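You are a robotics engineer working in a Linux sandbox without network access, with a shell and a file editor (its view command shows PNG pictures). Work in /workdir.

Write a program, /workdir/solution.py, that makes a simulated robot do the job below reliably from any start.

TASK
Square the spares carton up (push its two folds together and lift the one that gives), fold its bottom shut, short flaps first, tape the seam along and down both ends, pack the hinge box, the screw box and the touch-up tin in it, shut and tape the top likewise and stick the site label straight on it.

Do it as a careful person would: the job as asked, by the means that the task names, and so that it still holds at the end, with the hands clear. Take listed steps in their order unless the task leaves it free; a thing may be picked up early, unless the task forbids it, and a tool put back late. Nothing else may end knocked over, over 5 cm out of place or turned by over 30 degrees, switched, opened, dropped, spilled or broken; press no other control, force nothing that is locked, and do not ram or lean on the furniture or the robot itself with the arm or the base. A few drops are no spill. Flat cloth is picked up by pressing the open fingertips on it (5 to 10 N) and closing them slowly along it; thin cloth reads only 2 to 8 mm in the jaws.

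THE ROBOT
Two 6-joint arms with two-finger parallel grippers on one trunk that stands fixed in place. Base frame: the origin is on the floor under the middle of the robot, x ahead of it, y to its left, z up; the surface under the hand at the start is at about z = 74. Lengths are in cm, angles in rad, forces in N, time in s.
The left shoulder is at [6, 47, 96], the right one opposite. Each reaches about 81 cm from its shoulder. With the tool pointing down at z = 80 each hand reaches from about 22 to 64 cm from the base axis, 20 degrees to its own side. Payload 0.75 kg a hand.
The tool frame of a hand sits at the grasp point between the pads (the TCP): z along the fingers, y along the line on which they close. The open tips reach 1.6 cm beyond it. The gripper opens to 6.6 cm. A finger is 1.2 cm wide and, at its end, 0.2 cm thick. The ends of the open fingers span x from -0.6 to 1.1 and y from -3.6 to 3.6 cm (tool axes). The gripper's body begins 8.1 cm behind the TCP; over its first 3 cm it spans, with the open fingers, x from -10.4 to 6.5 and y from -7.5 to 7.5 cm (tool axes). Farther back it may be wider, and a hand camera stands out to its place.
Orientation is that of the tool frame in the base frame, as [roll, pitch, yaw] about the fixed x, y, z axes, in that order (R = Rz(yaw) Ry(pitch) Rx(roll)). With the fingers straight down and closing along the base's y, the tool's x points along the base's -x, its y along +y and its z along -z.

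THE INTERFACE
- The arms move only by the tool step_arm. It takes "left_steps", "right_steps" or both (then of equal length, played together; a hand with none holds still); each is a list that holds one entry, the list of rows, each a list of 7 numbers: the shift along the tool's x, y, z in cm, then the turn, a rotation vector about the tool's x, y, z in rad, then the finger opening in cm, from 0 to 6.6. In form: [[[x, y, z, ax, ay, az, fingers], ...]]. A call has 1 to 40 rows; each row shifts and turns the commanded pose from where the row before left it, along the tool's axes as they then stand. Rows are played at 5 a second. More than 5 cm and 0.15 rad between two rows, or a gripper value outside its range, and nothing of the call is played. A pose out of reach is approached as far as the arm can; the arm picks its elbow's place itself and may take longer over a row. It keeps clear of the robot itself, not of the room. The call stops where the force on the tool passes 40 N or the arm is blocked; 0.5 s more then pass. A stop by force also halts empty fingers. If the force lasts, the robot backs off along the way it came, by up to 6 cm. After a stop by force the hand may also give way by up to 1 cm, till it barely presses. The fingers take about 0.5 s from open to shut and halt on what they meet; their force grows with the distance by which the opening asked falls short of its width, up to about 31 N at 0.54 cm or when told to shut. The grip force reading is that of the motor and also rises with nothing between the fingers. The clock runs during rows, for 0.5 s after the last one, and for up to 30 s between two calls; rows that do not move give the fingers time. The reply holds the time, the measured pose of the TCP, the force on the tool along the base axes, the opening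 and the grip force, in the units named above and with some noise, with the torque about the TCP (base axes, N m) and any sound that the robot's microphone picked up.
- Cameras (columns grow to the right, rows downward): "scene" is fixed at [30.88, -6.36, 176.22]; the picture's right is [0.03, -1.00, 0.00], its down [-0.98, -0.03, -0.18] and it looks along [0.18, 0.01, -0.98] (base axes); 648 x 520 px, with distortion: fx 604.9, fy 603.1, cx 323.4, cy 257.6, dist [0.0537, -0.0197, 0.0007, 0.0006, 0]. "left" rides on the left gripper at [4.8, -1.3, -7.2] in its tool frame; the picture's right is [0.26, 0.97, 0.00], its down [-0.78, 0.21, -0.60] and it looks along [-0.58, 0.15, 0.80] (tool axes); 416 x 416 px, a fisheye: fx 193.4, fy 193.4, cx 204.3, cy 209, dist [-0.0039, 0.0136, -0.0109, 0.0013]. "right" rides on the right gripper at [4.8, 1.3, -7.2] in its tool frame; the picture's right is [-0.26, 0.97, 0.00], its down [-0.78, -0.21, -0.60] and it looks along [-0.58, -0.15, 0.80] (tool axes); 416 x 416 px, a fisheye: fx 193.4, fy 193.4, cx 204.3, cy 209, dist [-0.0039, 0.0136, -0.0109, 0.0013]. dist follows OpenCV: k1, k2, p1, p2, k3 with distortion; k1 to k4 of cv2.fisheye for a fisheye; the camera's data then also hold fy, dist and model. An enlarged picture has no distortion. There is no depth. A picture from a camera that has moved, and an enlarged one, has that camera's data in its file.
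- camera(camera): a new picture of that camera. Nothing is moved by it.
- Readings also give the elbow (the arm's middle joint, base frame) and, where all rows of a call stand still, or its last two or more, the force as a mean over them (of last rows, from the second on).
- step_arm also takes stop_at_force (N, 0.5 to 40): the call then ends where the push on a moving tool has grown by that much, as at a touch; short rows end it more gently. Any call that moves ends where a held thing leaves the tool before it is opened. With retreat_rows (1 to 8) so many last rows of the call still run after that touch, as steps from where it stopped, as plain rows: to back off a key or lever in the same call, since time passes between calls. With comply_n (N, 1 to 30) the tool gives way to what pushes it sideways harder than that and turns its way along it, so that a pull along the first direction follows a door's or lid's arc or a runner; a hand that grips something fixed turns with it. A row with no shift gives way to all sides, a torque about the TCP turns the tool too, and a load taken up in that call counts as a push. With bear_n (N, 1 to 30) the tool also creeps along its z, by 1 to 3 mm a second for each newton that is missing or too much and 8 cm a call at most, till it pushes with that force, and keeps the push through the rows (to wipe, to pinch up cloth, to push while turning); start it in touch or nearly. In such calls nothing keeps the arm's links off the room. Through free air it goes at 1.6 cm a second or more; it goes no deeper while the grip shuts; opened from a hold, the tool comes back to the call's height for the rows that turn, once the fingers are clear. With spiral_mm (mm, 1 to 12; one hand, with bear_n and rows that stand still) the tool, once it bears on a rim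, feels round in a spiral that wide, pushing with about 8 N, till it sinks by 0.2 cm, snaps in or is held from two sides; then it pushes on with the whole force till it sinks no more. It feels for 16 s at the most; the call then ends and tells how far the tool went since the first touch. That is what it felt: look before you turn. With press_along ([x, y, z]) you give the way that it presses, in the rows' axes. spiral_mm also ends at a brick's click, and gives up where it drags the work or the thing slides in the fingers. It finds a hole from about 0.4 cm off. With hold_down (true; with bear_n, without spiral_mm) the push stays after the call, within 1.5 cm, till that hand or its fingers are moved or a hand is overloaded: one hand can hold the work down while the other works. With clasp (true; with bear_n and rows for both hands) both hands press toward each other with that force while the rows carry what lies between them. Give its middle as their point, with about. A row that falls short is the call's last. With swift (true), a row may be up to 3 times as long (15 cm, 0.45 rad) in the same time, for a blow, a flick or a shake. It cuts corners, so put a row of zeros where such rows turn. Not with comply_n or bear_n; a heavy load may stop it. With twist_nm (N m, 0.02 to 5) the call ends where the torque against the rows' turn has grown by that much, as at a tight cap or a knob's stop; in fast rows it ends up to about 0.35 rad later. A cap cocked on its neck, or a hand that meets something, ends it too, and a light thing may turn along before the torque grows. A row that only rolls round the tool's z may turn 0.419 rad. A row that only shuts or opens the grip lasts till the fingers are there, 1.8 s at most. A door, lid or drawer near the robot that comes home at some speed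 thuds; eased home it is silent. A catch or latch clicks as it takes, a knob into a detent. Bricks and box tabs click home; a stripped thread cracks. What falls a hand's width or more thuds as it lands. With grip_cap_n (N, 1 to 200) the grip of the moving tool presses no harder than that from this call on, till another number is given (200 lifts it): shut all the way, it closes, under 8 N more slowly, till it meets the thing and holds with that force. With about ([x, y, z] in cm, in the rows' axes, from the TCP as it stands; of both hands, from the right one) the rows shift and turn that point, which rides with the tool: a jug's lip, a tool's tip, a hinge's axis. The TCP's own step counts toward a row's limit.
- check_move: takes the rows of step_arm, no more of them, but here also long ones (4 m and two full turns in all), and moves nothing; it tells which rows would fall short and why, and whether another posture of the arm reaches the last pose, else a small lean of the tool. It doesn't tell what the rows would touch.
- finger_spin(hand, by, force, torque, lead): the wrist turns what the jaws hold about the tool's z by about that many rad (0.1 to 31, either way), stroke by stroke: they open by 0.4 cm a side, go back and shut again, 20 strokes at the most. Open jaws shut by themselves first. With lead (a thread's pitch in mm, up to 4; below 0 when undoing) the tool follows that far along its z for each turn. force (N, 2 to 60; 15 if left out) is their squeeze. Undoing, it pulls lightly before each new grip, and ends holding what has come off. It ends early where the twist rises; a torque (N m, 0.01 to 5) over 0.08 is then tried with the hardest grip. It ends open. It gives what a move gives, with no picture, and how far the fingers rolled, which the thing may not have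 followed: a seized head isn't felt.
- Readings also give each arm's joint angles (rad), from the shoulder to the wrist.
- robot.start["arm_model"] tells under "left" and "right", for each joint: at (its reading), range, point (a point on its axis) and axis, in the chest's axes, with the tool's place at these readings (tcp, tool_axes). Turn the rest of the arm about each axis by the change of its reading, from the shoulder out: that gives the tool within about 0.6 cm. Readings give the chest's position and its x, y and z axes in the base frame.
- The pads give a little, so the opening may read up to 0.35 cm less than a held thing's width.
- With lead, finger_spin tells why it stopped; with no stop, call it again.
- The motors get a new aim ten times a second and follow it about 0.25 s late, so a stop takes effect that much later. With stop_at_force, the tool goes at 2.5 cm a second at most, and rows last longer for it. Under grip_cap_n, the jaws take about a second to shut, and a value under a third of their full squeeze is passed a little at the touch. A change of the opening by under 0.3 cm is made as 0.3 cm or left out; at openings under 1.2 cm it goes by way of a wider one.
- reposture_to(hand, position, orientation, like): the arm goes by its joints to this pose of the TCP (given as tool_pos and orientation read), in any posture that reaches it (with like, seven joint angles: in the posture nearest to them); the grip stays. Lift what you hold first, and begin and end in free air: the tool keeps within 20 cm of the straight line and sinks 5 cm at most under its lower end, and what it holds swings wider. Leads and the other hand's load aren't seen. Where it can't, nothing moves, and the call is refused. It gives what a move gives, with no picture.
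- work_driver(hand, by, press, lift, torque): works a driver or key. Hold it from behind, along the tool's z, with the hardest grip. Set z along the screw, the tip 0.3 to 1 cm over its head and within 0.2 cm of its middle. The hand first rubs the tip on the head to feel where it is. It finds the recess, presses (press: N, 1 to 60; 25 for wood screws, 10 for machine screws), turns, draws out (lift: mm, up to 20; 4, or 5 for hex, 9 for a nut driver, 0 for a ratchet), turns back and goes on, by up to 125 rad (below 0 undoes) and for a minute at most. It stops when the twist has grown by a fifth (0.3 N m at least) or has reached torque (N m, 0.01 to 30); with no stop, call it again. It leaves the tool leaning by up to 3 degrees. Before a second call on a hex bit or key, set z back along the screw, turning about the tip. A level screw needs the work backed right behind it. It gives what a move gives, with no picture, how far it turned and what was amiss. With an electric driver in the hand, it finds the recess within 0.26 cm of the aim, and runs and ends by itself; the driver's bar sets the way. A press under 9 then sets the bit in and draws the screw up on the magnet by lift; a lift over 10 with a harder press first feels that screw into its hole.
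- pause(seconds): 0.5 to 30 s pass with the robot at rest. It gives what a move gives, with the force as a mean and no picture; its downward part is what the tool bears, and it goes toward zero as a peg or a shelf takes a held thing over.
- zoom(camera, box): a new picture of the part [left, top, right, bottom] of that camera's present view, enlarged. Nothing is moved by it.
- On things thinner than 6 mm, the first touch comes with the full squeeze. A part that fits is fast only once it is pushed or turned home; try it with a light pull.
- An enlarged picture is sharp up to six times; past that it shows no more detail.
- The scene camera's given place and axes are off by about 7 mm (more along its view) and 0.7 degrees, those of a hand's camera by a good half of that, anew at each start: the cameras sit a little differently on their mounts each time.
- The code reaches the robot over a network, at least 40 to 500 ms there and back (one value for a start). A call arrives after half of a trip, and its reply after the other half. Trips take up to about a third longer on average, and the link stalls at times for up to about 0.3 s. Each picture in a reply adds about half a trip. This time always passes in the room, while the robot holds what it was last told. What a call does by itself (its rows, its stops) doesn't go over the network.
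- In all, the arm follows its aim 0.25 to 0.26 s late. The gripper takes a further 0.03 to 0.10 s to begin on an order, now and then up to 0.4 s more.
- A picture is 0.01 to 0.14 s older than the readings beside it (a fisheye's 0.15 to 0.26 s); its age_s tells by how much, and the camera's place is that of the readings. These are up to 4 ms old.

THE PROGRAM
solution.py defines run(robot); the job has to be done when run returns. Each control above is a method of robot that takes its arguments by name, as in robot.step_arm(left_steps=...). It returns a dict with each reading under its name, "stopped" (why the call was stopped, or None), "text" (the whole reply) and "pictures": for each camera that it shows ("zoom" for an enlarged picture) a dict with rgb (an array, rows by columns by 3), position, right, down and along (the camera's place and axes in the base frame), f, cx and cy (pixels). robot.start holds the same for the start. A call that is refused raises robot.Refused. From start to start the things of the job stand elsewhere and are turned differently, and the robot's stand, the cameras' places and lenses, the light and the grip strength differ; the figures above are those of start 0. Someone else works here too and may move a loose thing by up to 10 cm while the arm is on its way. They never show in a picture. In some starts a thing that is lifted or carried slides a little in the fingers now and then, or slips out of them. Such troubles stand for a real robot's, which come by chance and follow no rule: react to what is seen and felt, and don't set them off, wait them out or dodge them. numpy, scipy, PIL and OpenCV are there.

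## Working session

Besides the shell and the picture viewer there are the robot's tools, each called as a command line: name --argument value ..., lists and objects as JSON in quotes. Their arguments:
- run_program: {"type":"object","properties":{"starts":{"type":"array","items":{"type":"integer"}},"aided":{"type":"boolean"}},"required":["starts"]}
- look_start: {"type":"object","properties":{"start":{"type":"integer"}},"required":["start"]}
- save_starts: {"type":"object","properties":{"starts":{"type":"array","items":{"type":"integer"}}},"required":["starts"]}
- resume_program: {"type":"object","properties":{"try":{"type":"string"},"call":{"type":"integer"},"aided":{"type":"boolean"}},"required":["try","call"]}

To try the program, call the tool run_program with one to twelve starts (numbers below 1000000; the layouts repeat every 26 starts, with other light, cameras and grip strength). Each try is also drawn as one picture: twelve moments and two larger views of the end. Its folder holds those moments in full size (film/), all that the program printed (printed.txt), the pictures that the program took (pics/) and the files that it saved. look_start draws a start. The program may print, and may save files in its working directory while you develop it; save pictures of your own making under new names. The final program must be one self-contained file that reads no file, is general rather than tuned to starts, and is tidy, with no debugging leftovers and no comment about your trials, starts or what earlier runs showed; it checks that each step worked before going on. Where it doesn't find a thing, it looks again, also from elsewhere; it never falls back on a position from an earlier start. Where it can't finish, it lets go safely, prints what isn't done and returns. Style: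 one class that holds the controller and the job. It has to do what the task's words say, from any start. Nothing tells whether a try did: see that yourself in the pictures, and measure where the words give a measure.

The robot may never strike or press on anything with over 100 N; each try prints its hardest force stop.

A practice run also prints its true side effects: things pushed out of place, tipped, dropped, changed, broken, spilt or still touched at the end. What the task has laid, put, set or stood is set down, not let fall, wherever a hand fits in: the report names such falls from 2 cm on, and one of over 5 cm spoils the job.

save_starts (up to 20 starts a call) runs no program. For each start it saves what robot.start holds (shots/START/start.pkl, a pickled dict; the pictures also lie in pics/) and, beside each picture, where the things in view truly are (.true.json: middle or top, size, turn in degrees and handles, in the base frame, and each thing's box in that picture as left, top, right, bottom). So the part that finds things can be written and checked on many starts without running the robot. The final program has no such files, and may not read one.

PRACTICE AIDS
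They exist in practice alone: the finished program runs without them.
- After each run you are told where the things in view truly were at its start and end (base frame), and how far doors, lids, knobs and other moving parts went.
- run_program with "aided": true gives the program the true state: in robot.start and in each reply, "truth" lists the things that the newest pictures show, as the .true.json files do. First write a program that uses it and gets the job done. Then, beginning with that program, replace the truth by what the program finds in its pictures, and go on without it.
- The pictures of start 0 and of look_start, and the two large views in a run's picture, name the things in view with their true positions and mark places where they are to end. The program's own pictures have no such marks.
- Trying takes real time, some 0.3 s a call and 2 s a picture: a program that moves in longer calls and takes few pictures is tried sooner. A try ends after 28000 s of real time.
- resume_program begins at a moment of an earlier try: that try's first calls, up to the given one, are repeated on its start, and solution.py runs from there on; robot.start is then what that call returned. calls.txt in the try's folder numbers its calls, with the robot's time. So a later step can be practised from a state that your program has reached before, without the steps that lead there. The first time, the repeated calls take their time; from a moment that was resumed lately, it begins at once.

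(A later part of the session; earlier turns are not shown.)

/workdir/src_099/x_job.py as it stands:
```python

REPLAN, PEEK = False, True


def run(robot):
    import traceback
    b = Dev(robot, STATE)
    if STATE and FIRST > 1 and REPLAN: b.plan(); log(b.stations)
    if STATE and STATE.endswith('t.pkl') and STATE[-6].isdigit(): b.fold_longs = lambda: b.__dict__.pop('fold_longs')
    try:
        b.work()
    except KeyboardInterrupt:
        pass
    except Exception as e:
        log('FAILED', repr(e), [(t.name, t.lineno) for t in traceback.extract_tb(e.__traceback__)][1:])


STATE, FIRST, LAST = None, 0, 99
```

```bash
cd /workdir/src && cat 60_job.py 90_run.py x_job.py
```

```text
    # ------------------------------------------------------------ making room

    def plan(self):
        """Chooses where on this bench each part of the work is done."""
        def shutting(state, spot):
            rim, later = placed(spot, RIM[state]), placed(spot + DRIFT[state], RIM[state])
            return [*tucking(rim, RESTING[state]), *closing(later), *taping(state, spot + DRIFT[state], gun_grip(), 141, NEAR[state]),
                    dict(rests=footprint(spot), passes=hull(placed(spot), 18, 0)), *(labelling(later, label_grip()) if state == 'upright' else ())]

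        def starting(state, spot):
            return creasing(state, np.r_[spot[:3], 90]) + carrying(state, spot, at['shut', state], 1.2)

        def filling(spot):
            return packing('hinge box', spot)[:3] + packing('screw box', spot)[:3]
        at = self.stations
        for name, script, usual in (
                (('shut', 'inverted'), lambda spot: shutting('inverted', spot), (38, -11, 148)),
                (('shut', 'upright'), lambda spot: shutting('upright', spot), (40.5, -11.5, 146)),
                ('square', lambda v: squaring(v[:3], v[3]), (44.5, np.clip(self.spots['flat'][1], -14, -6), 0, 1)),
                (('crease', 'inverted'), lambda v: standing_up(np.r_[at['square'][:3], 76], v[3:], v[:3])[4:] + starting('inverted', v),
                 (39, -2, 90, 38, -2, 1)),
                ('flip', lambda spot: sliding(at['shut', 'inverted'], spot) + flipping(spot, spot), (40, -10, 175)),
                (('crease', 'upright'), lambda spot: carrying('upright', at['flip'], spot, 1.2) + filling(spot) + starting('upright', spot), (40, -2, 90))):
            at[name] = self.arrange(script, usual)
            self.reserve(script(at[name]))
        self.planned['packing'] = block(placed(at['crease', 'upright']), [27, 20, 40])

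    def reserve(self, script):
        """Adds what a script sweeps near the table to the zone that is kept free of the goods."""
        balls = np.vstack([self.zone, *self.trace(script)[2]])
        self.zone = balls[balls[:, 2] - balls[:, 3] < TABLE + 7]

    def serves(self, spot, station, script, slack):
        """Whether a script that is planned for a station can be played at this spot with no more than this loss of room."""
        here, there = (self.margins(script(place), FIXED) for place in (spot, station))
        return change(spot, station) < 1 or abs(spot[2] - station[2]) < 8 and np.all(here > np.minimum(there, 1.8) - slack)

    def make_room(self, script=()):
        """Sets aside the goods that lie in the way of the work, this script included, or where the carton would keep the hand from them."""
        def in_the_way(name):
            return gap(self.zone, self.obstacles[name]) < 1.5 or self.best_hold(name, True, ('plate', 'label', 'packing'))[1] < 0.3
        self.reserve(script)
        for _ in range(6):
            crowding = list(filter(in_the_way, GOODS))
            if not crowding:
                return
            name = max(crowding, key=lambda name: min(1, self.best_hold(name, False)[1]))
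            self.park(name, self.pick(name, False))
        raise RuntimeError('the goods are still in the way')

    def free_spot(self, name, hold):
        """A free spot, not far off, for the thing in the left hand."""
        def worth(spot):
            outline = app(placed(spot), ring)
            balls = np.column_stack([outline, np.zeros(len(outline))])
            room = min(outline[:, 0].min() - self.edges[0], self.edges[1] - outline[:, 1].max(),
                       gap(self.zone, bulk(name, spot)) - 1.5, gap(balls, self.planned['packing']) - 8,
                       *(gap(balls, self.obstacles[other]) - 2 for other in ('label', 'carton', *GOODS) if other in self.obstacles))
            return min(room, 2.5) - 0.02 * norm((spot - self.spots[name])[:2])
        ring = np.array(list(itertools.product((-0.5, 0, 0.5), (-0.5, 0.5), [0.5]))) * GOODS[name]
        spots = [np.array(spot) for spot in itertools.product(np.arange(self.edges[0] + 4, 62, 2), np.arange(self.edges[1] - 4.5, 12, -2), (0, 90))]
        options = [(spot + [0, 0, turn],) for spot in sorted(spots, key=worth, reverse=True)[:15] for turn in (0, 180)]
        return self.choose(lambda spot: parking(name, spot, hold), options, self.obstacles.keys() - {'table'})[0][0]

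    def best_hold(self, name, to_pack, names=None):
        """The hold on one of the goods and the way to lift it that keep clear of all else, and the room that they leave."""
        spot, length = self.spots[name], GOODS[name][0]
        away = -2.5 * Rz(self.spots['label'][2])[:, 0]
        turns = sorted(range(0, 360, 30) if name == 'tin' else (0, 180), key=lambda turn: abs(wrap(spot[2] + turn + 20)))
        alongs = [0] if name == 'tin' else np.array((0.7, 0.4, 1) if to_pack else (0, 1, -1)) * 0.35 * (length - 5)
        styles = itertools.product((0, 16, -16), (0 * away, away), alongs, [PITCH] if to_pack else [0, 19, 35], turns)
        options = [(goods_hold(along, turn, pitch), draw, tilt) for tilt, draw, along, pitch, turn in styles]
        return self.choose(functools.partial(taking, name, spot), options, names or self.obstacles.keys() - {'table', name})

    def pick(self, name, to_pack):
        """Takes one of the goods with the left hand; gives the hand's pose in the thing's frame."""
        script = self.approach(name, lambda: taking(name, self.spots[name], *self.best_hold(name, to_pack)[0]), 'left')
        self.play(script, 1, 4)
        self.check_width(name)
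        hold = self.best_hold(name, to_pack)[0][0] @ inv(self.aim('left')) @ self.tool('left')
        del self.obstacles[name]
        self.in_hand, self.load['left'] = (name, hold), goods_load(name, hold)
        self.play(script[4:])
        return hold

    def check_width(self, name):
        if abs(self.width('left') - GOODS[name][1] - 0.05) > 0.6:
            raise RuntimeError(f'the {name} is not in the jaws')

    def put(self, name, script):
        try:
            self.play(script, 0, 3)
            self.check_width(name)
            if (self.tool('left') - self.aim('left'))[2, 3] > 1.3:
                raise RuntimeError(f'the {name} did not come down to its place')
        except RuntimeError:
            if self.tool('left')[2, 3] < script[0]['left'][2, 3] - 2:
                self.move(left=script[0]['left'], speed=8)
            raise
        self.leave(*self.in_hand)
        self.play(script, 3)

    def leave(self, name, hold):
        """Notes that the thing which the left hand carried now lies under that hand."""
        T, self.in_hand = self.tool('left') @ inv(hold), None
        self.note(name, np.r_[T[:2, 3], math.degrees(math.atan2(T[1, 0], T[0, 0]))])

    def park(self, name, hold):
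        self.put(name, parking(name, self.free_spot(name, hold), hold))
        self.find(name, [self.look('left')], 5)

    # ------------------------------------------------------------ making up the carton

    def bring_flat(self):
        """Brings the flat carton to where both hands can square it."""
        def direct(spot):
            return self.best(functools.partial(dragging, spot, station), DRAGS, FIXED)

        def by_way_of(step):
            via = self.spots['flat'] + step
            return dragging(self.spots['flat'], via, {'right': (0, -9, 1.3)}) + direct(via)

        def script():
            spot, steps = self.spots['flat'], direct(self.spots['flat'])
            if self.margins(steps, ('label', 'gun')).min() > -1.5 or change(spot, station) < 4:
                return steps
            return self.best(by_way_of, [(6 * Rz(heading)[0],) for heading in range(0, 360, 45)], FIXED)[:4]
        station, aside = self.stations['square'][:3], self.stations['square'][3]
        for slack in np.linspace(0.7, 1.6, 7):
            if self.serves(self.locate('flat'), station, lambda spot: squaring(spot, aside), slack):
                return
            self.make_room(script())
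            self.play(self.approach('flat', script))
            self.note('flat', station)
            self.withdraw()
        raise RuntimeError('the flat carton does not follow the hands')

    def lever(self):
        """Pushes the folds together and lifts the right one. Pushed too low, it does not give; too high, the pad slips over it."""
        def span():
            return norm(app(self.tool('left'), [0.6, 0, 1.6]) - app(self.tool('right'), BLADE))
        height = 1.0
        for _ in range(8):
            self.bring_flat()
            self.make_room(squaring(self.spots['flat'], self.stations['square'][3]))
            self.play(self.approach('flat', lambda: squeezing(self.spots['flat'], height)))
            spot, shut = self.spots['flat'], span()
            if shut > 39.5:
                self.play(levering(spot))
                if 37.8 < span() < shut - 0.9:
                    return np.r_[spot, 35]
                self.play(lowering(spot), 0, 1)
            height += 0.11 if span() > 39.5 else -0.14
            self.play(lowering(spot), 1)
            self.withdraw()
        raise RuntimeError('the flat carton does not give')

    def square_up(self):
        def script():
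            steps = propping(self.spots['lying'])
            if self.margins(steps, FIXED).min() < -0.8:
                raise RuntimeError('there is no room for the hands by the half open carton')
            return steps
        if self.state == 'lying' and self.spots['lying'][3] < 12:
            self.note('flat', self.spots['lying'][:3])
        if self.state == 'flat':
            spot = self.lever()
        elif self.spots['lying'][3] > 55:
            return
        else:
            self.play(self.approach('lying', script))
            spot = self.spots['lying']
        aside = self.choose(squaring, [(spot[:3], aside) for aside in range(13)], FIXED)[0][1]
        if self.transform(raising(spot, aside), 'lying', np.r_[beside(spot, aside)[:3], 75])[3] < 55:
            raise RuntimeError('the carton did not stay open')

    def transform(self, script, state, spot):
        """Plays a script that is to leave the carton in another state at this spot, and finds it there."""
        self.spots[state], self.possible = spot, (self.state, state)
        self.play(script)
        self.note(state, spot)
        self.withdraw()
        if self.identify() != state:
            raise RuntimeError(f'the carton is still {self.state}')
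        return self.spots[state]

    def review(self, state, spot):
        """Takes the hands away and finds the carton, which should now be in this state at this spot."""
        self.note(state, spot)
        self.withdraw()
        return self.locate(state)

    def inspect(self, along, across):
        """Finds the shut carton with the right hand's camera aimed at this point of its lid."""
        self.travel('right', self.above('right', app(placed(self.spots[self.state], RIM[self.state]), [along, across, 0])), 6.6)
        return self.locate(self.state)

    def stand_up(self):
        def script():
            return standing_up(self.spots['lying'], turn, station)
        home, station = self.stations['square'][:3], self.stations['crease', 'inverted']
        if self.state == 'lying':
            for slack in (0.5, 0.8, 1.1):
                if abs(self.spots['lying'][1] - home[1]) < 1.5 or self.serves(self.spots['lying'], home, gripping, slack):
                    break
                self.play(self.approach('lying', lambda: shoving(self.spots['lying'], home)))
                self.review('lying', np.r_[home, self.spots['lying'][3]])
            turn = self.arrange(lambda turn: standing_up(self.spots['lying'], turn, station)[4:], station[3:])
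            self.transform(self.approach('lying', script), 'inverted', np.r_[station[:3], 90, 0, 0, 0, 0])

    def carry(self, purpose):
        """Brings the open carton to its station for this purpose."""
        state, station = self.state, self.stations[purpose, self.state]
        for tolerance in (1, 1.3, 2):
            if change(self.spots[state], station) < tolerance:
                return
            self.play(self.approach(state, lambda: carrying(state, self.spots[state], station, 1.2)))
            self.review(state, np.r_[station[:3], self.spots[state][3:]])
        raise RuntimeError('the carton does not stay where it is put')

    def fold_shorts(self):
        state = self.state
        self.carry('crease')
        self.play(self.approach(state, lambda: creasing(state, self.spots[state])))
        spot = self.review(state, np.r_[self.spots[state][:4], [RESTING[state]] * 2, self.spots[state][6:]])
        points = [app(flap(placed(spot, RIM[state]), i, RESTING[state]), [along, 0, 4]) for i in (0, 1) for along in (-3, 0, 3)]
        self.confirm('lit card', points, 'the short flaps did not stay down')

    def fold_longs(self):
        """Folds the long flaps over the short ones; the left hand goes on holding them."""
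        state = self.state
        if self.spots[state][7] < 20:
            self.carry('shut')
            self.play(self.approach(state, lambda: tucking(placed(self.spots[state], RIM[state]), RESTING[state])))
            if self.locate(state, np.r_[self.spots[state][:4], 82, 82, 0, 30])[7] < 20:
                raise RuntimeError('the first long flap did not go over the short ones')
        spot = self.spots[state]
        self.note(state, np.r_[spot[:6], 25, 40])
        self.play(self.best(closing, itertools.product([placed(spot, RIM[state])], (45, 37, 30), (15, 0, 25))))
        self.note(state, np.r_[spot[:3], [90] * 5])
        self.find_seam()

    def find_seam(self):
        state = self.state
        rim = placed(self.inspect(-6, 2), RIM[state])
        self.confirm('lit card', app(rim, [(x, y, 0) for x in (-2, 0) for y in (-2, -1, 1, 2)]), 'the long flaps are not shut')
        plain, across, turn = max(self.seam(view, rim) for view in self.latest if view['camera'] != 'left')
        if plain > 2:
            self.note(state, self.spots[state] + np.r_[across * rim[:2, 1], turn, [0] * 5])

    def turn_over(self):
        def script(spot):
            return flipping(spot, station)
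        station = self.stations['flip']
        if self.state == 'inverted':
            for slack in (0.8, 1, 1.2):
                if self.serves(self.spots['inverted'], station, script, slack):
                    break
                self.play(self.approach('inverted', lambda: sliding(self.spots['inverted'], station)))
                self.review('inverted', np.r_[station, [90] * 5])
            self.make_room(script(self.spots['inverted']))
            self.transform(self.approach('inverted', lambda: script(self.spots['inverted'])), 'upright', np.r_[station, 90, 0, 0, 0, 0])

    def pack(self, name):
        if np.any(np.abs(app(inv(placed(self.spots['upright'])), placed(self.spots[name])[:3, 3])) > (11, 7.5, 1)):
            self.carry('crease')
            hold = self.pick(name, True)
            self.put(name, self.approach('upright', lambda: packing(name, self.spots['upright'], hold[2, 3])))
        del self.obstacles[name]

    # ------------------------------------------------------------ tape and label

    def take_gun(self):
        steps = self.approach('gun', lambda: self.best(fetching, itertools.product([self.spots['gun']], TWISTS, ROLLS), NEAR_GUN), 'right')
        self.play(steps, 1, 4)
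        if not 1.6 < self.width('right') < 2.6:
            raise RuntimeError('the gun is not in the jaws')
        del self.obstacles['gun']
        self.grip_on_gun = gun_grip()
        self.play(steps, 4)

    def check_grip(self):
        """Sees how the gun now sits in the right hand."""
        views = [self.look('right'), self.look('scene')]
        T = gun_grip() @ inv(self.tool('right'))
        views[0]['arms'], views[1]['arms'] = np.zeros((0, 4)), carried(T, views[1]['arms'][:-len(GUN_BALLS) - 8])
        for view in views:
            view.update(mount=T @ self.eye(view), camera='known')
        spots, shares = max((self.fit(views, {'slip': (0, 0, swing)}, (1.2, 0.7, 0.4, 0.2, 0.15)) for swing in (-14, -6, 1, 8, 16, 28)),
                            key=lambda result: result[1]['slip'])
        if shares['slip'] < 0.3 or not 1.6 < self.width('right') < 2.6:
            raise RuntimeError('the gun has slipped')
        self.grip_on_gun = inv(slipped(spots['slip'])) @ gun_grip()
        self.load['right'] = gun_load(self.grip_on_gun)

    def lay_gun_down(self):
        options = [(self.spots['gun'] + [0, 0, turn], self.grip_on_gun, roll) for turn in TWISTS for roll in (*ROLLS, 0)]
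        option = self.choose(returning, options, NEAR_GUN)[0]
        self.play(returning(*option))
        self.note('gun', option[0])

    def tape(self):
        styles = sorted(itertools.product(range(165, 114, -5), range(9, 31, 3), (0, 4, 8)), key=lambda style: np.dot(style, (-1, 1, 2)))
        self.move(push={'left': -26 * Z})
        self.take_gun()
        for last in (1, None):
            self.check_grip()
            self.play(self.best(functools.partial(taping, self.state, self.spots[self.state], self.grip_on_gun), styles), 0, last)

    def shut(self):
        self.fold_longs()
        self.attempt(self.tape, self.find_seam, ['right'])

    def put_gun_back(self):
        if self.load['right']['weight']:
            self.check_grip()
            self.lay_gun_down()
        self.withdraw()
        if not (self.taped(self.locate(self.state)) or self.taped(self.inspect(0, 0))):
            raise RuntimeError('the tape is not on the seam')

    def taped(self, spot):
        """Whether one of the latest views shows a browner band along the seam of the carton at this spot."""
        points = app(placed(spot, RIM[self.state]), grid(np.arange(-11, 12), (-1.2, 1.2, -5, 5), 0))
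        for view in self.latest:
            maps, weights = self.overhead([view], points, ['rosy'])
            contrast = (maps['rosy'] @ (0.5, 0.5, -0.5, -0.5))[weights[0].min(axis=1) > 1]
            if len(contrast) > 7 and np.median(contrast) > 0.022:
                return True
        return False

    def clear_feeder(self):
        """Chooses how to take the label, and draws the carton aside if it is in the way of that."""
        def sequel(turn, step):
            return drawing(start, start + step) * bool(step.any()) + labelling(placed(start + step, RIM['upright']), label_grip(turn))

        def roomy(turn, step):
            return gap(swept[turn], bulk('upright', start + step)) > min(3, 1 + norm(step))
        peels = {turn: peeling(self.spots['label'], label_grip(turn)) for turn in (-15, -30, -45)}
        rooms = {turn: min(0.8, self.margins(script, ['plate']).min()) for turn, script in peels.items()}
        swept = {turn: np.vstack(self.trace(peels[turn])[2]) for turn in peels if rooms[turn] == max(rooms.values())}
        steps = np.pad(list(itertools.product(range(-8, 9, 2), range(-26, 1, 2))), ((0, 0), (0, 6)))
        options = sorted(itertools.product(swept, steps), key=lambda option: norm(option[1]) - 0.6 * option[0])
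        for _ in range(4):
            start = self.spots['upright']
            (turn, step), _ = self.choose(sequel, (option for option in options if roomy(*option)), FIXED)
            if not step.any():
                return label_grip(turn)
            self.play(self.approach('upright', lambda: drawing(self.spots['upright'], start + step)))
            self.review('upright', start + step)
        raise RuntimeError('the carton is still in front of the feeder')

    def peel_label(self):
        if self.load['left'] is not LABEL_LOAD:
            self.grip_on_label = self.clear_feeder()
            steps = self.approach('label', lambda: peeling(self.spots['label'], self.grip_on_label))
            self.play(steps, 0, 4)
            if self.width('left') > 0.35:
                raise RuntimeError('the jaws have caught the feeder')
            self.play(steps, 4)
            if self.seek('label', self.spots['label'], [self.look('scene')])[0] > 0.55:
                self.load['left'] = NO_LOAD
                raise RuntimeError('the label is still on its feeder')

    def stick_label(self):
        def script():
            return labelling(placed(self.spots['upright'], RIM['upright']), self.grip_on_label)
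        if self.load['left'] is LABEL_LOAD:
            self.inspect(-4, -5)
            self.play(self.approach('upright', script), 0, 2)
            for _ in range(3):
                error = self.label_error('hanging label', LABEL_START, self.looks('upright'))
                if change(error, (0, 0, 0)) < 0.5:
                    break
                self.grip_on_label = inv(placed(error, 0)) @ self.grip_on_label
                self.play(script(), 1, 2)
            self.play(script(), 2)
        self.withdraw('left')
        self.play(smoothing(placed(self.spots['upright'], RIM['upright'])))
        self.inspect(-4, -3)
        if change(self.label_error('stuck label', LABEL_START + 1.6 * X, self.latest), (0, 0, 0)) > 2:
            print('The label is on the carton, but not straight.')
        self.withdraw()

    def label_error(self, name, place, views):
        """How far the label's near edge is off this place on the lid, and how far it is turned against the seam."""
        carton = self.spots['upright']
        frame = placed(carton) @ pose(place)
        spots, shares = max((self.fit(views, {name: np.r_[frame[:2, 3], carton[2] + turn]}, (2, 1.2, 0.7, 0.4, 0.3)) for turn in (180, 165, 195, 150, 210)),
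                            key=lambda result: result[1][name])
        if shares[name] < 0.3:
            raise RuntimeError('the label is not over the carton')
        return np.r_[app(inv(frame), [*spots[name][:2], 0])[:2], wrap(spots[name][2] - carton[2] - 180)]

    # ------------------------------------------------------------ the whole job

    def let_go(self, hands):
        """Frees the hands from the work; what they carry is put down first."""
        self.relax(*hands)
        loaded = [hand for hand in hands if self.load[hand]['weight'] and self.width(hand) > 1.2]
        empty = [hand for hand in hands if hand not in loaded and self.load[hand] is not LABEL_LOAD]
        self.load.update(dict.fromkeys(empty, NO_LOAD))
        dropped = self.in_hand if 'left' in empty else None
        if dropped:
            self.leave(*dropped)
        self.move(jaws={hand: np.clip(self.width(hand) + 1, 3, 6.6) if hand in empty else self.jaw[hand] for hand in hands}, wait=2)
        for hand in hands:
            with contextlib.suppress(RuntimeError):
                self.move(**{hand: shifted(back(self.aim(hand), 3), 3 * Z)}, speed=8)
            if hand == 'left' and hand in loaded:
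                self.park(*self.in_hand)
            elif hand in loaded:
                with contextlib.suppress(RuntimeError):
                    self.check_grip()
                self.lay_gun_down()
            self.withdraw(hand)
        if dropped:
            self.find(dropped[0], [self.look('scene')])

    def attempt(self, step, check, hands=HANDS, tries=5):
        """Does a step; after a mishap it frees these hands, checks how things stand and starts the step anew."""
        for number in range(tries):
            try:
                if number:
                    self.let_go(hands)
                if number and self.stations:
                    check()
                return step()
            except RuntimeError as mishap:
                if number == tries - 1:
                    raise
                self.report(mishap)

    def report(self, mishap):
        print(f'Trying again, as {mishap}.')

    def work(self):
        steps = [('look the bench over', self.survey), ('plan the work', self.plan), ('make room', self.make_room),
                 ('square the carton up', self.square_up), ('stand it bottom up', self.stand_up),
                 ('fold the short bottom flaps', self.fold_shorts), ('shut and tape the bottom', self.shut),
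                 ('lay the gun aside', self.put_gun_back), ('turn the carton over', self.turn_over),
                 *((f'pack the {name}', functools.partial(self.pack, name)) for name in GOODS),
                 ('fold the short top flaps', self.fold_shorts), ('shut and tape the top', self.shut), ('put the gun back', self.put_gun_back),
                 ('peel the label off', self.peel_label), ('stick it on', self.stick_label)]
        for number, (_, step) in enumerate(steps):
            try:
                self.attempt(step, self.identify)
            except Exception as mishap:
                print(f'Stopping, as {mishap}. Not done: {", ".join(what for what, _ in steps[number:])}.')
                with contextlib.suppress(RuntimeError):
                    self.let_go(HANDS)
                return
        print('The carton is packed, taped and labelled.')


def run(robot):
    Packer(robot).work()

REPLAN, PEEK = False, True
Dev.TRACE = ('tape', 'coax')


def run(robot):
    import traceback
    b = Dev(robot, STATE)
    if STATE and FIRST > 1 and REPLAN: b.plan(); log(b.stations)
    if STATE and STATE.endswith('t.pkl') and STATE[-6].isdigit(): b.fold_longs = lambda: b.__dict__.pop('fold_longs')
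    try:
        b.work()
    except KeyboardInterrupt:
        pass
    except Exception as e:
        log('FAILED', repr(e), [(t.name, t.lineno) for t in traceback.extract_tb(e.__traceback__)][1:])


STATE, FIRST, LAST = '/workdir/runs/099_start33/6t.pkl', 6, 7
```

```bash
cd /workdir/src && cat 50_seeing.py 55_finding.py
```

```text
    # ------------------------------------------------------------ looking

    def view(self, camera, picture):
        """A picture with what is needed to measure in it."""
        if camera not in self.grey:
            self.grey[camera] = table_grey(picture)
        arms = [self.balls(h, self.joints(h), self.width(h)) for h in HANDS if h != camera]
        if camera in HANDS:
            arms.append(carried(self.tool(camera), finger_balls(self.width(camera)) * [1, 1, 1, 1.35]))
        view = {'camera': camera, 'picture': picture, 'image': balanced(picture, self.grey[camera]),
                'arms': np.vstack(arms), 'mount': camera_pose(picture)}
        if camera in HANDS:
            view.update(motors=self.motors(camera), mount=inv(self.reading(camera)) @ view['mount'])
        return view

    def look(self, camera):
        return self.view(camera, self.call('camera', camera=camera)['pictures'][camera])

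    def looks(self, name):
        """Views by the scene camera and by each empty hand that is near the thing."""
        near = [h for h in HANDS if self.load[h] is NO_LOAD and norm(self.aim(h)[:2, 3] - self.spots[name][:2]) < 42]
        self.latest = [self.look(camera) for camera in (*near, 'scene')]
        return self.latest

    def eye(self, view, error=None):
        """Where the camera of a view truly was."""
        camera = view['camera']
        error = self.errors[camera] if error is None else error
        T = view['mount'] @ offset(error[-6:])
        return footing(camera, error) @ fk(camera, view['motors'] + error[:6]) @ T if camera in HANDS else T

    def overhead(self, views, points, names):
        """The maps of the named colours at these points, blended from all views, and the weight that each view has at each point."""
        sums, weights = dict.fromkeys(names, 0), []
        for view in views:
            eye = self.eye(view)
            maps, way = colours(view, project(view['picture'], eye, points)), eye[:3, 3] - points
            weight = maps['known'] * ramp(way[..., 2] / norm(way), 0.55, 0.9) * (way @ eye[:3, 2] < 0)
            weights.append(np.float32(weight * ~hidden(eye[:3, 3], points, view['arms']) * np.minimum(view['picture']['f'] / norm(way), 10)))
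            for c in names:
                sums[c] = sums[c] + (maps[c].T * weights[-1].T).T
        return {c: np.float32(sums[c].T / (sum(weights).T + 0.05)).T for c in names}, np.array(weights)

    def table_edge(self, views, points, contrast):
        """The first row of these points on the table's plane at which the table ends in a straight line, or the view does."""
        maps, weights = self.overhead(views, points, ['rgb'])
        balls = np.insert(points.reshape(-1, 3), 3, 2.5, axis=1)
        bare = np.min([gaps(balls, self.obstacles[name]) for name in ('carton', 'label', 'gun', *GOODS)], axis=0) > 0
        usable = (weights.sum(axis=0) > 1) & bare.reshape(points.shape[:2])
        change = np.ma.masked_array(maps['rgb'][4:] - maps['rgb'][:-4], np.dstack([~(usable[4:] & usable[:-4])] * 3))
        strength = norm(np.ma.median(change, axis=1).filled(1))
        return points[3 + np.argmax(np.r_[strength, 1] > contrast), 0]

    def seam(self, view, rim):
        """The dark line between the long flaps: how plain it is, how far it lies off the rim's middle and how far it is turned."""
        best, across = (0, 0, 0), np.arange(-50, 51) * 0.06
        maps, weights = self.overhead([view], app(rim, grid(np.arange(-44, 45) / 4, across, 0)), ['rgb', 'card'])
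        light = maps['rgb'].mean(axis=2) + 0.05
        beside, card = (np.minimum(np.roll(a, 7, 1), np.roll(a, -7, 1)) for a in (light, maps['card'] * (weights[0] > 0.3)))
        groove = np.clip(1 - light / beside, 0, 0.5) * card
        for turn in np.arange(-7, 7.1, 0.25):
            line = sum(np.roll(row, -round((i - 44) / 4 * sin(turn) / 0.06)) for i, row in enumerate(groove)) / 4
            best = max(best, (line.max() - np.median(line), across[line.argmax()], turn))
        return best

    def match(self, views, name, spot, reach, turns):
        """The best match of a thing within reach (cm) of a spot and at these turns from it: its score, up to 1, and its spot."""
        parts = shape(name, spot)
        height = max(p[1][2, 3] for p in parts)
        radius = max(norm(p[1][:2, 3] - spot[:2]) + norm(p[2]) for p in parts) + 2
        step = max(0.3, radius / 50)
        inner, outer = (np.arange(-int(r / step), int(r / step) + 1) * step for r in (radius, radius + reach))
        maps, weights = self.overhead(views, grid(spot[0] + outer, spot[1] + outer, height), {p[0] for p in parts} - {'any'})
        unseen = np.float32(0.35 * ramp(weights.sum(axis=0), 0.5, 0))
        origin = np.average([self.eye(view)[:3, 3] for view in views], axis=0, weights=weights.sum(axis=(1, 2)) + 1e-9)
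        best = (-1, spot)
        for turn in turns:
            turned = np.r_[spot[:2], spot[2] + turn, spot[3:]]
            seen, score = cast(origin, grid(spot[0] + inner, spot[1] + inner, height), shape(name, turned)), 0
            for colour, values in maps.items():
                inside = seen == colour
                around = (cv2.blur(np.float32(inside), (9, 9)) > 0.1) & ~inside & (seen != 'any')
                template = np.float32(inside / max(1, inside.sum()) - around / max(1, around.sum()))
                score = score + cv2.matchTemplate(values + unseen, template, cv2.TM_CCORR) / len(maps)
            where = np.array(np.unravel_index(score.argmax(), score.shape))
            if score.max() > best[0]:
                best = (float(score.max()), np.r_[turned[:2] + (where - (len(score) - 1) / 2) * step, turned[2:]])
        return best

    def fit(self, views, spots, reaches, calibrate=False):
        """Moves the things (and the cameras' and joints' errors) till their outlines lie on those in the views.

        Gives the spots, and for each thing the share of its outline that the better views show there.
        """
        state = {name: np.array(spot, float) for name, spot in spots.items()}
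        prior = {name: (spot.copy(), spread(spot)) for name, spot in state.items()}
        for camera in {view['camera'] for view in views} if calibrate else ():
            state[camera] = self.errors[camera].copy()
            prior[camera] = (0, ERROR_SPREAD[camera in HANDS])
        ends = np.cumsum([0] + [len(x) for x in state.values()])
        columns = {key: slice(a, b) for key, a, b in zip(state, ends, ends[1:])}
        for reach in reaches:
            bodies = {name: [shape(name, state[name] + d) for d in nudges(prior[name][1])] for name in spots}
            slopes, misses, noise, shares = [], [], [], {name: [0.0] for name in spots}
            for view in views:
                camera, picture = view['camera'], view['picture']
                eyes = [self.eye(view, state[camera] + d) for d in nudges(prior[camera][1])] if calibrate else [self.eye(view)]
                for name, body in bodies.items():
                    index, local, found, normal, count = outline(view, eyes[0], body[0], reach)
                    if len(index) < 4:
                        continue
                    points = [placed_points(parts, index, local) for parts in body]
                    slope = np.zeros((len(index), ends[-1]))
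                    for key, pairs in ((name, [(eyes[0], p) for p in points]), (camera, [(e, points[0]) for e in eyes])):
                        miss = np.column_stack([((project(picture, *pair) - found) * normal).sum(axis=1) for pair in pairs])
                        if key in columns:
                            slope[:, columns[key]] = (miss[:, 1:] - miss[:, :1]) / NUDGE
                    pixel = norm(points[0] - eyes[0][:3, 3]) / picture['f']
                    slopes.append(slope), misses.append(miss[:, 0]), noise.append(np.hypot(0.4, max(0.06, reach / 5) / pixel))
                    shares[name].append((np.abs(miss[:, 0]) < np.hypot(0.8, 0.2 / pixel)).sum() / max(count, 20))
            if not slopes:
                return spots, dict.fromkeys(spots, 0.0)
            noise = np.concatenate(noise)
            slope, miss = np.vstack(slopes) / noise[:, None], np.concatenate(misses) / noise
            drift, step = np.concatenate([(state[key] - prior[key][0]) / prior[key][1] for key in state]), np.zeros(ends[-1])
            for _ in range(8):
                weighted = slope.T / (1 + (miss + slope @ step) ** 2) / 6
                step = -np.linalg.solve(weighted @ slope + np.eye(ends[-1]), weighted @ miss + drift)
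            for key in state:
                state[key] += step[columns[key]] * prior[key][1]
        for camera in state.keys() - spots.keys():
            if camera in HANDS:
                self.q[camera] = self.q[camera] + (state[camera] - self.errors[camera])[:6]
            self.errors[camera] = state[camera]
        return {name: state[name] for name in spots}, {name: sorted(found)[-1 - len(found) // 5] for name, found in shares.items()}

    # ------------------------------------------------------------ finding the things

    def note(self, name, spot):
        self.spots[name] = np.array(spot, float)
        self.obstacles['carton' if name in CARTON else name] = bulk(name, spot)
        if name in CARTON:
            self.state = name

    def seek(self, name, spot, views, reach=12, search=False):
        """Looks for a thing at a spot, then within reach (cm) of there; gives how well it fits, and where."""
        def fitted(guess):
            spots, shares = self.fit(views, {name: guess}, (2, 1.2, 0.7, 0.4, 0.3))
            return shares[name], spots[name]
        result = (0, None) if search else fitted(spot)
        if result[0] > 0.8:
            return result
        return max(result, fitted(self.match(views, name, spot, reach, TURNS.get(name, range(-24, 25, 6)))[1]), key=lambda pair: pair[0])

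    def find(self, name, views, reach=12, search=False):
        share, spot = self.seek(name, self.spots[name], views, reach, search)
        found = share > (0.4 if self.errors['scene'].any() else 0.2)
        if found:
            self.note(name, spot)
        return found

    def identify(self):
        """Finds the carton, and with that in which of its possible states it is."""
        views, guesses = self.looks(self.state), [(state, self.spots[state]) for state in self.possible or [self.state]]
        guesses += [(state, np.r_[spot[:3], corner]) for state, spot in guesses if state == 'lying' for corner in (20, 45)]
        share, spot, state = max(((*self.seek(*guess, views), guess[0]) for guess in guesses), key=lambda fit: fit[0])
        if self.possible == tuple(RIM):
            shut = self.shows('lit card', app(placed(spot, RIM['inverted']), [(x, y, 0) for x in range(-9, 10) for y in (-5, 0, 5)])) > 0.85
            state = 'inverted' if shut else 'upright'
            share, spot = self.seek(state, np.r_[spot[:3], self.spots[state][3:]], views)
        if share > 0.5:
            self.note(state, spot)
        else:
            self.locate(state)
        self.possible = ()
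        return state

    def withdraw(self, *hands):
        for hand in hands or HANDS:
            if np.abs(self.q[hand] - self.rest[hand]).max() > 0.1:
                self.travel(hand, self.rest[hand], speed=25)

    def resting(self, hand, camera):
        """A posture to wait in, in which the arm hides little of the bench from a camera at this place."""
        bench = grid(np.arange(26, 60, 2), np.arange(-34, 20, 2), TABLE + 8)
        postures = [REST + [turn, lean, -lean, 0, 0, 0] for lean in (0, -0.3) for turn in (0, -0.4, -0.8, 0.3)]
        return min(postures, key=lambda q: hidden(camera, bench, self.balls(hand, q) + [0, 0, 0, 1.5]).mean() + 0.03 * norm(q - REST))

    def above(self, hand, place):
        """The pose from which a hand's camera looks down on a place, past its fingers."""
        way = (place - shoulder(hand)) * [1, 1, 0]
        wrist = shoulder(hand) + np.clip(norm(way) - 4, 24, 45) * unit(way) + 33 * Z
        return back(pose(wrist, axes(place - wrist, -way)), -HAND)

    def locate(self, name, guess=None, reach=12):
        """Finds a thing from where the hands are or, failing that, with a hand's camera over it."""
        if guess is not None:
            self.note(name, guess)
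        if not self.find(name, self.looks(name), reach):
            hand = 'left' if self.spots[name][1] > -5 and not self.push['left'].any() or self.load['right']['weight'] else 'right'
            self.withdraw(hand)
            scene = self.look('scene')
            self.travel(hand, self.above(hand, placed(self.spots[name])[:3, 3]))
            if not self.find(name, [scene, self.look(hand)], 2 * reach):
                raise RuntimeError(f'the {name} {"carton " * (name in CARTON)}is not to be seen')
        return self.spots[name]

    def shows(self, colour, points):
        """The share of this colour at those of the points that the latest views can see; 0.5 if they see none."""
        maps, weights = self.overhead(self.latest, np.array([points]), [colour])
        return np.average(maps[colour], weights=weights.sum(axis=0)) if weights.max() > 1 else 0.5

    def confirm(self, colour, points, complaint):
        if self.shows(colour, points) < 0.35:
            raise RuntimeError(complaint)

    def approach(self, name, script, camera=None):
        """Plays a script's first, free steps, following the thing if it has been moved meanwhile; gives the script as it then stands.

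        If a hand's camera is named, the hand closes in by one more step, and the script is aimed by that camera alone.
        """
        for _ in range(4):
            before, steps = self.spots[name], script()
            hands = [hand for step in steps[:2] for hand in HANDS if step.get('free') and hand in step]
            self.play(steps, 0, len(hands) + bool(camera))
            if self.find(name, [self.look(camera)] if camera else self.looks(name)) and change(self.spots[name], before) < 1.5:
                self.note(name, self.spots[name] if camera else before)
                return script()
            self.withdraw(*hands)
            if change(self.locate(name, before), before) < 1:
                self.play(script(), 0, len(hands))
                return script()
        raise RuntimeError('the work does not keep still')

    def sights(self, hand, target):
        """Postures, as unlike as can be, from which a hand's camera sees the target."""
        found, random = [], np.random.default_rng(0)
        heading, other = math.degrees(math.atan2(*(target - shoulder(hand))[1::-1])), self.balls(OTHER[hand], self.q[OTHER[hand]])
        for _ in range(600):
            wrist = shoulder(hand) + Rz(heading + random.uniform(-35, 35)) @ [random.uniform(28, 56), 0, random.uniform(4, 30)]
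            R = axes(target - wrist, -Rz(heading)[:, 0]) @ Rz(random.uniform(-100, 100)) @ Ry(random.uniform(-5, 30)) @ Rx(random.uniform(-25, 25))
            q, spare = ik(hand, pose(wrist + HAND * R[:, 2], R))
            if spare > 2 and self.room(hand, q) > 0.3 and q[4] > 0.4:
                balls = self.balls(hand, q)
                if min(gap(balls, obstacle) for obstacle in self.obstacles.values()) > 3 and gap_between(balls, other) > 5:
                    found.append(q)
        chosen = [self.q[hand]]
        for _ in range(9):
            chosen.append(max(found, key=lambda q: norm((q - np.array(chosen)) * [2, 2, 2, 1, 1.5, 0.7]).min()))
        for i in range(1, 9):
            chosen[i:] = sorted(chosen[i:], key=lambda q: np.abs(q - chosen[i - 1]).max())
        return chosen[1:]

    def survey(self):
        """Looks at the bench from many sides, to find all things and how far the joints and cameras are off."""
        self.obstacles['unknown'] = block(pose([60, 0, 78]), [200, 200, 12]) + block(pose([80, -15, 90]), [40, 80, 26])
        self.spots = {name: np.array(middle, float) for name, (middle, _) in SEARCH.items()}
        camera = np.array(self.robot.start['pictures']['scene']['position'])
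        self.obstacles['camera'] = block(pose(camera), [8, 8, 8])
        self.rest = {hand: self.resting(hand, camera) for hand in HANDS}
        self.withdraw()
        views = [self.look('scene')]
        if not self.find('flat', views, SEARCH['flat'][1], True):
            self.locate('flat')
        first = self.spots['flat']
        for hand in HANDS:
            for q in self.sights(hand, app(placed(first), [0, -8.5, 1])):
                self.travel(hand, q, speed=25)
                views.append(self.look(hand))
            for x, y in ((42, 22), (50, 32)) if hand == 'left' else ((48, -52),):
                self.travel(hand, pose([x, y, 100], DOWN @ Ry(10)), speed=25)
                views.append(self.look(hand))
            self.withdraw(hand)
        if norm((self.locate('flat') - first) * [1, 1, 0.3]) > 1.2:
            raise RuntimeError('the carton was moved during the survey')
        spots, shares = self.fit(views, {'flat': first}, (5, 4, 3, 2, 1.2, 0.7, 0.4), calibrate=True)
        if shares['flat'] < 0.3:
            raise RuntimeError('the views do not agree')
        self.note('flat', spots['flat'])
        for name in ('label', 'gun', *GOODS):
            if not self.find(name, views, SEARCH[name][1], True):
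                self.locate(name, reach=SEARCH[name][1])
        things = {name: self.spots[name] for name in ('flat', 'label', 'gun', *GOODS)}
        for name, spot in self.fit(views, things, (0.7, 0.4, 0.3), calibrate=True)[0].items():
            self.note(name, spot)
        self.note('leaflet', self.match(views, 'leaflet', self.spots['leaflet'], SEARCH['leaflet'][1], TURNS['leaflet'])[1])
        front = self.table_edge(views, grid(np.arange(39, 19, -0.25), np.arange(-60, 30, 0.5), TABLE), 0.09)[0]
        left = self.table_edge(views, grid(np.arange(front + 2, 72, 0.5), np.arange(24, 50, 0.25), TABLE).swapaxes(0, 1), 0.2)[1]
        self.edges = (front, left)
        del self.obstacles['unknown']
```

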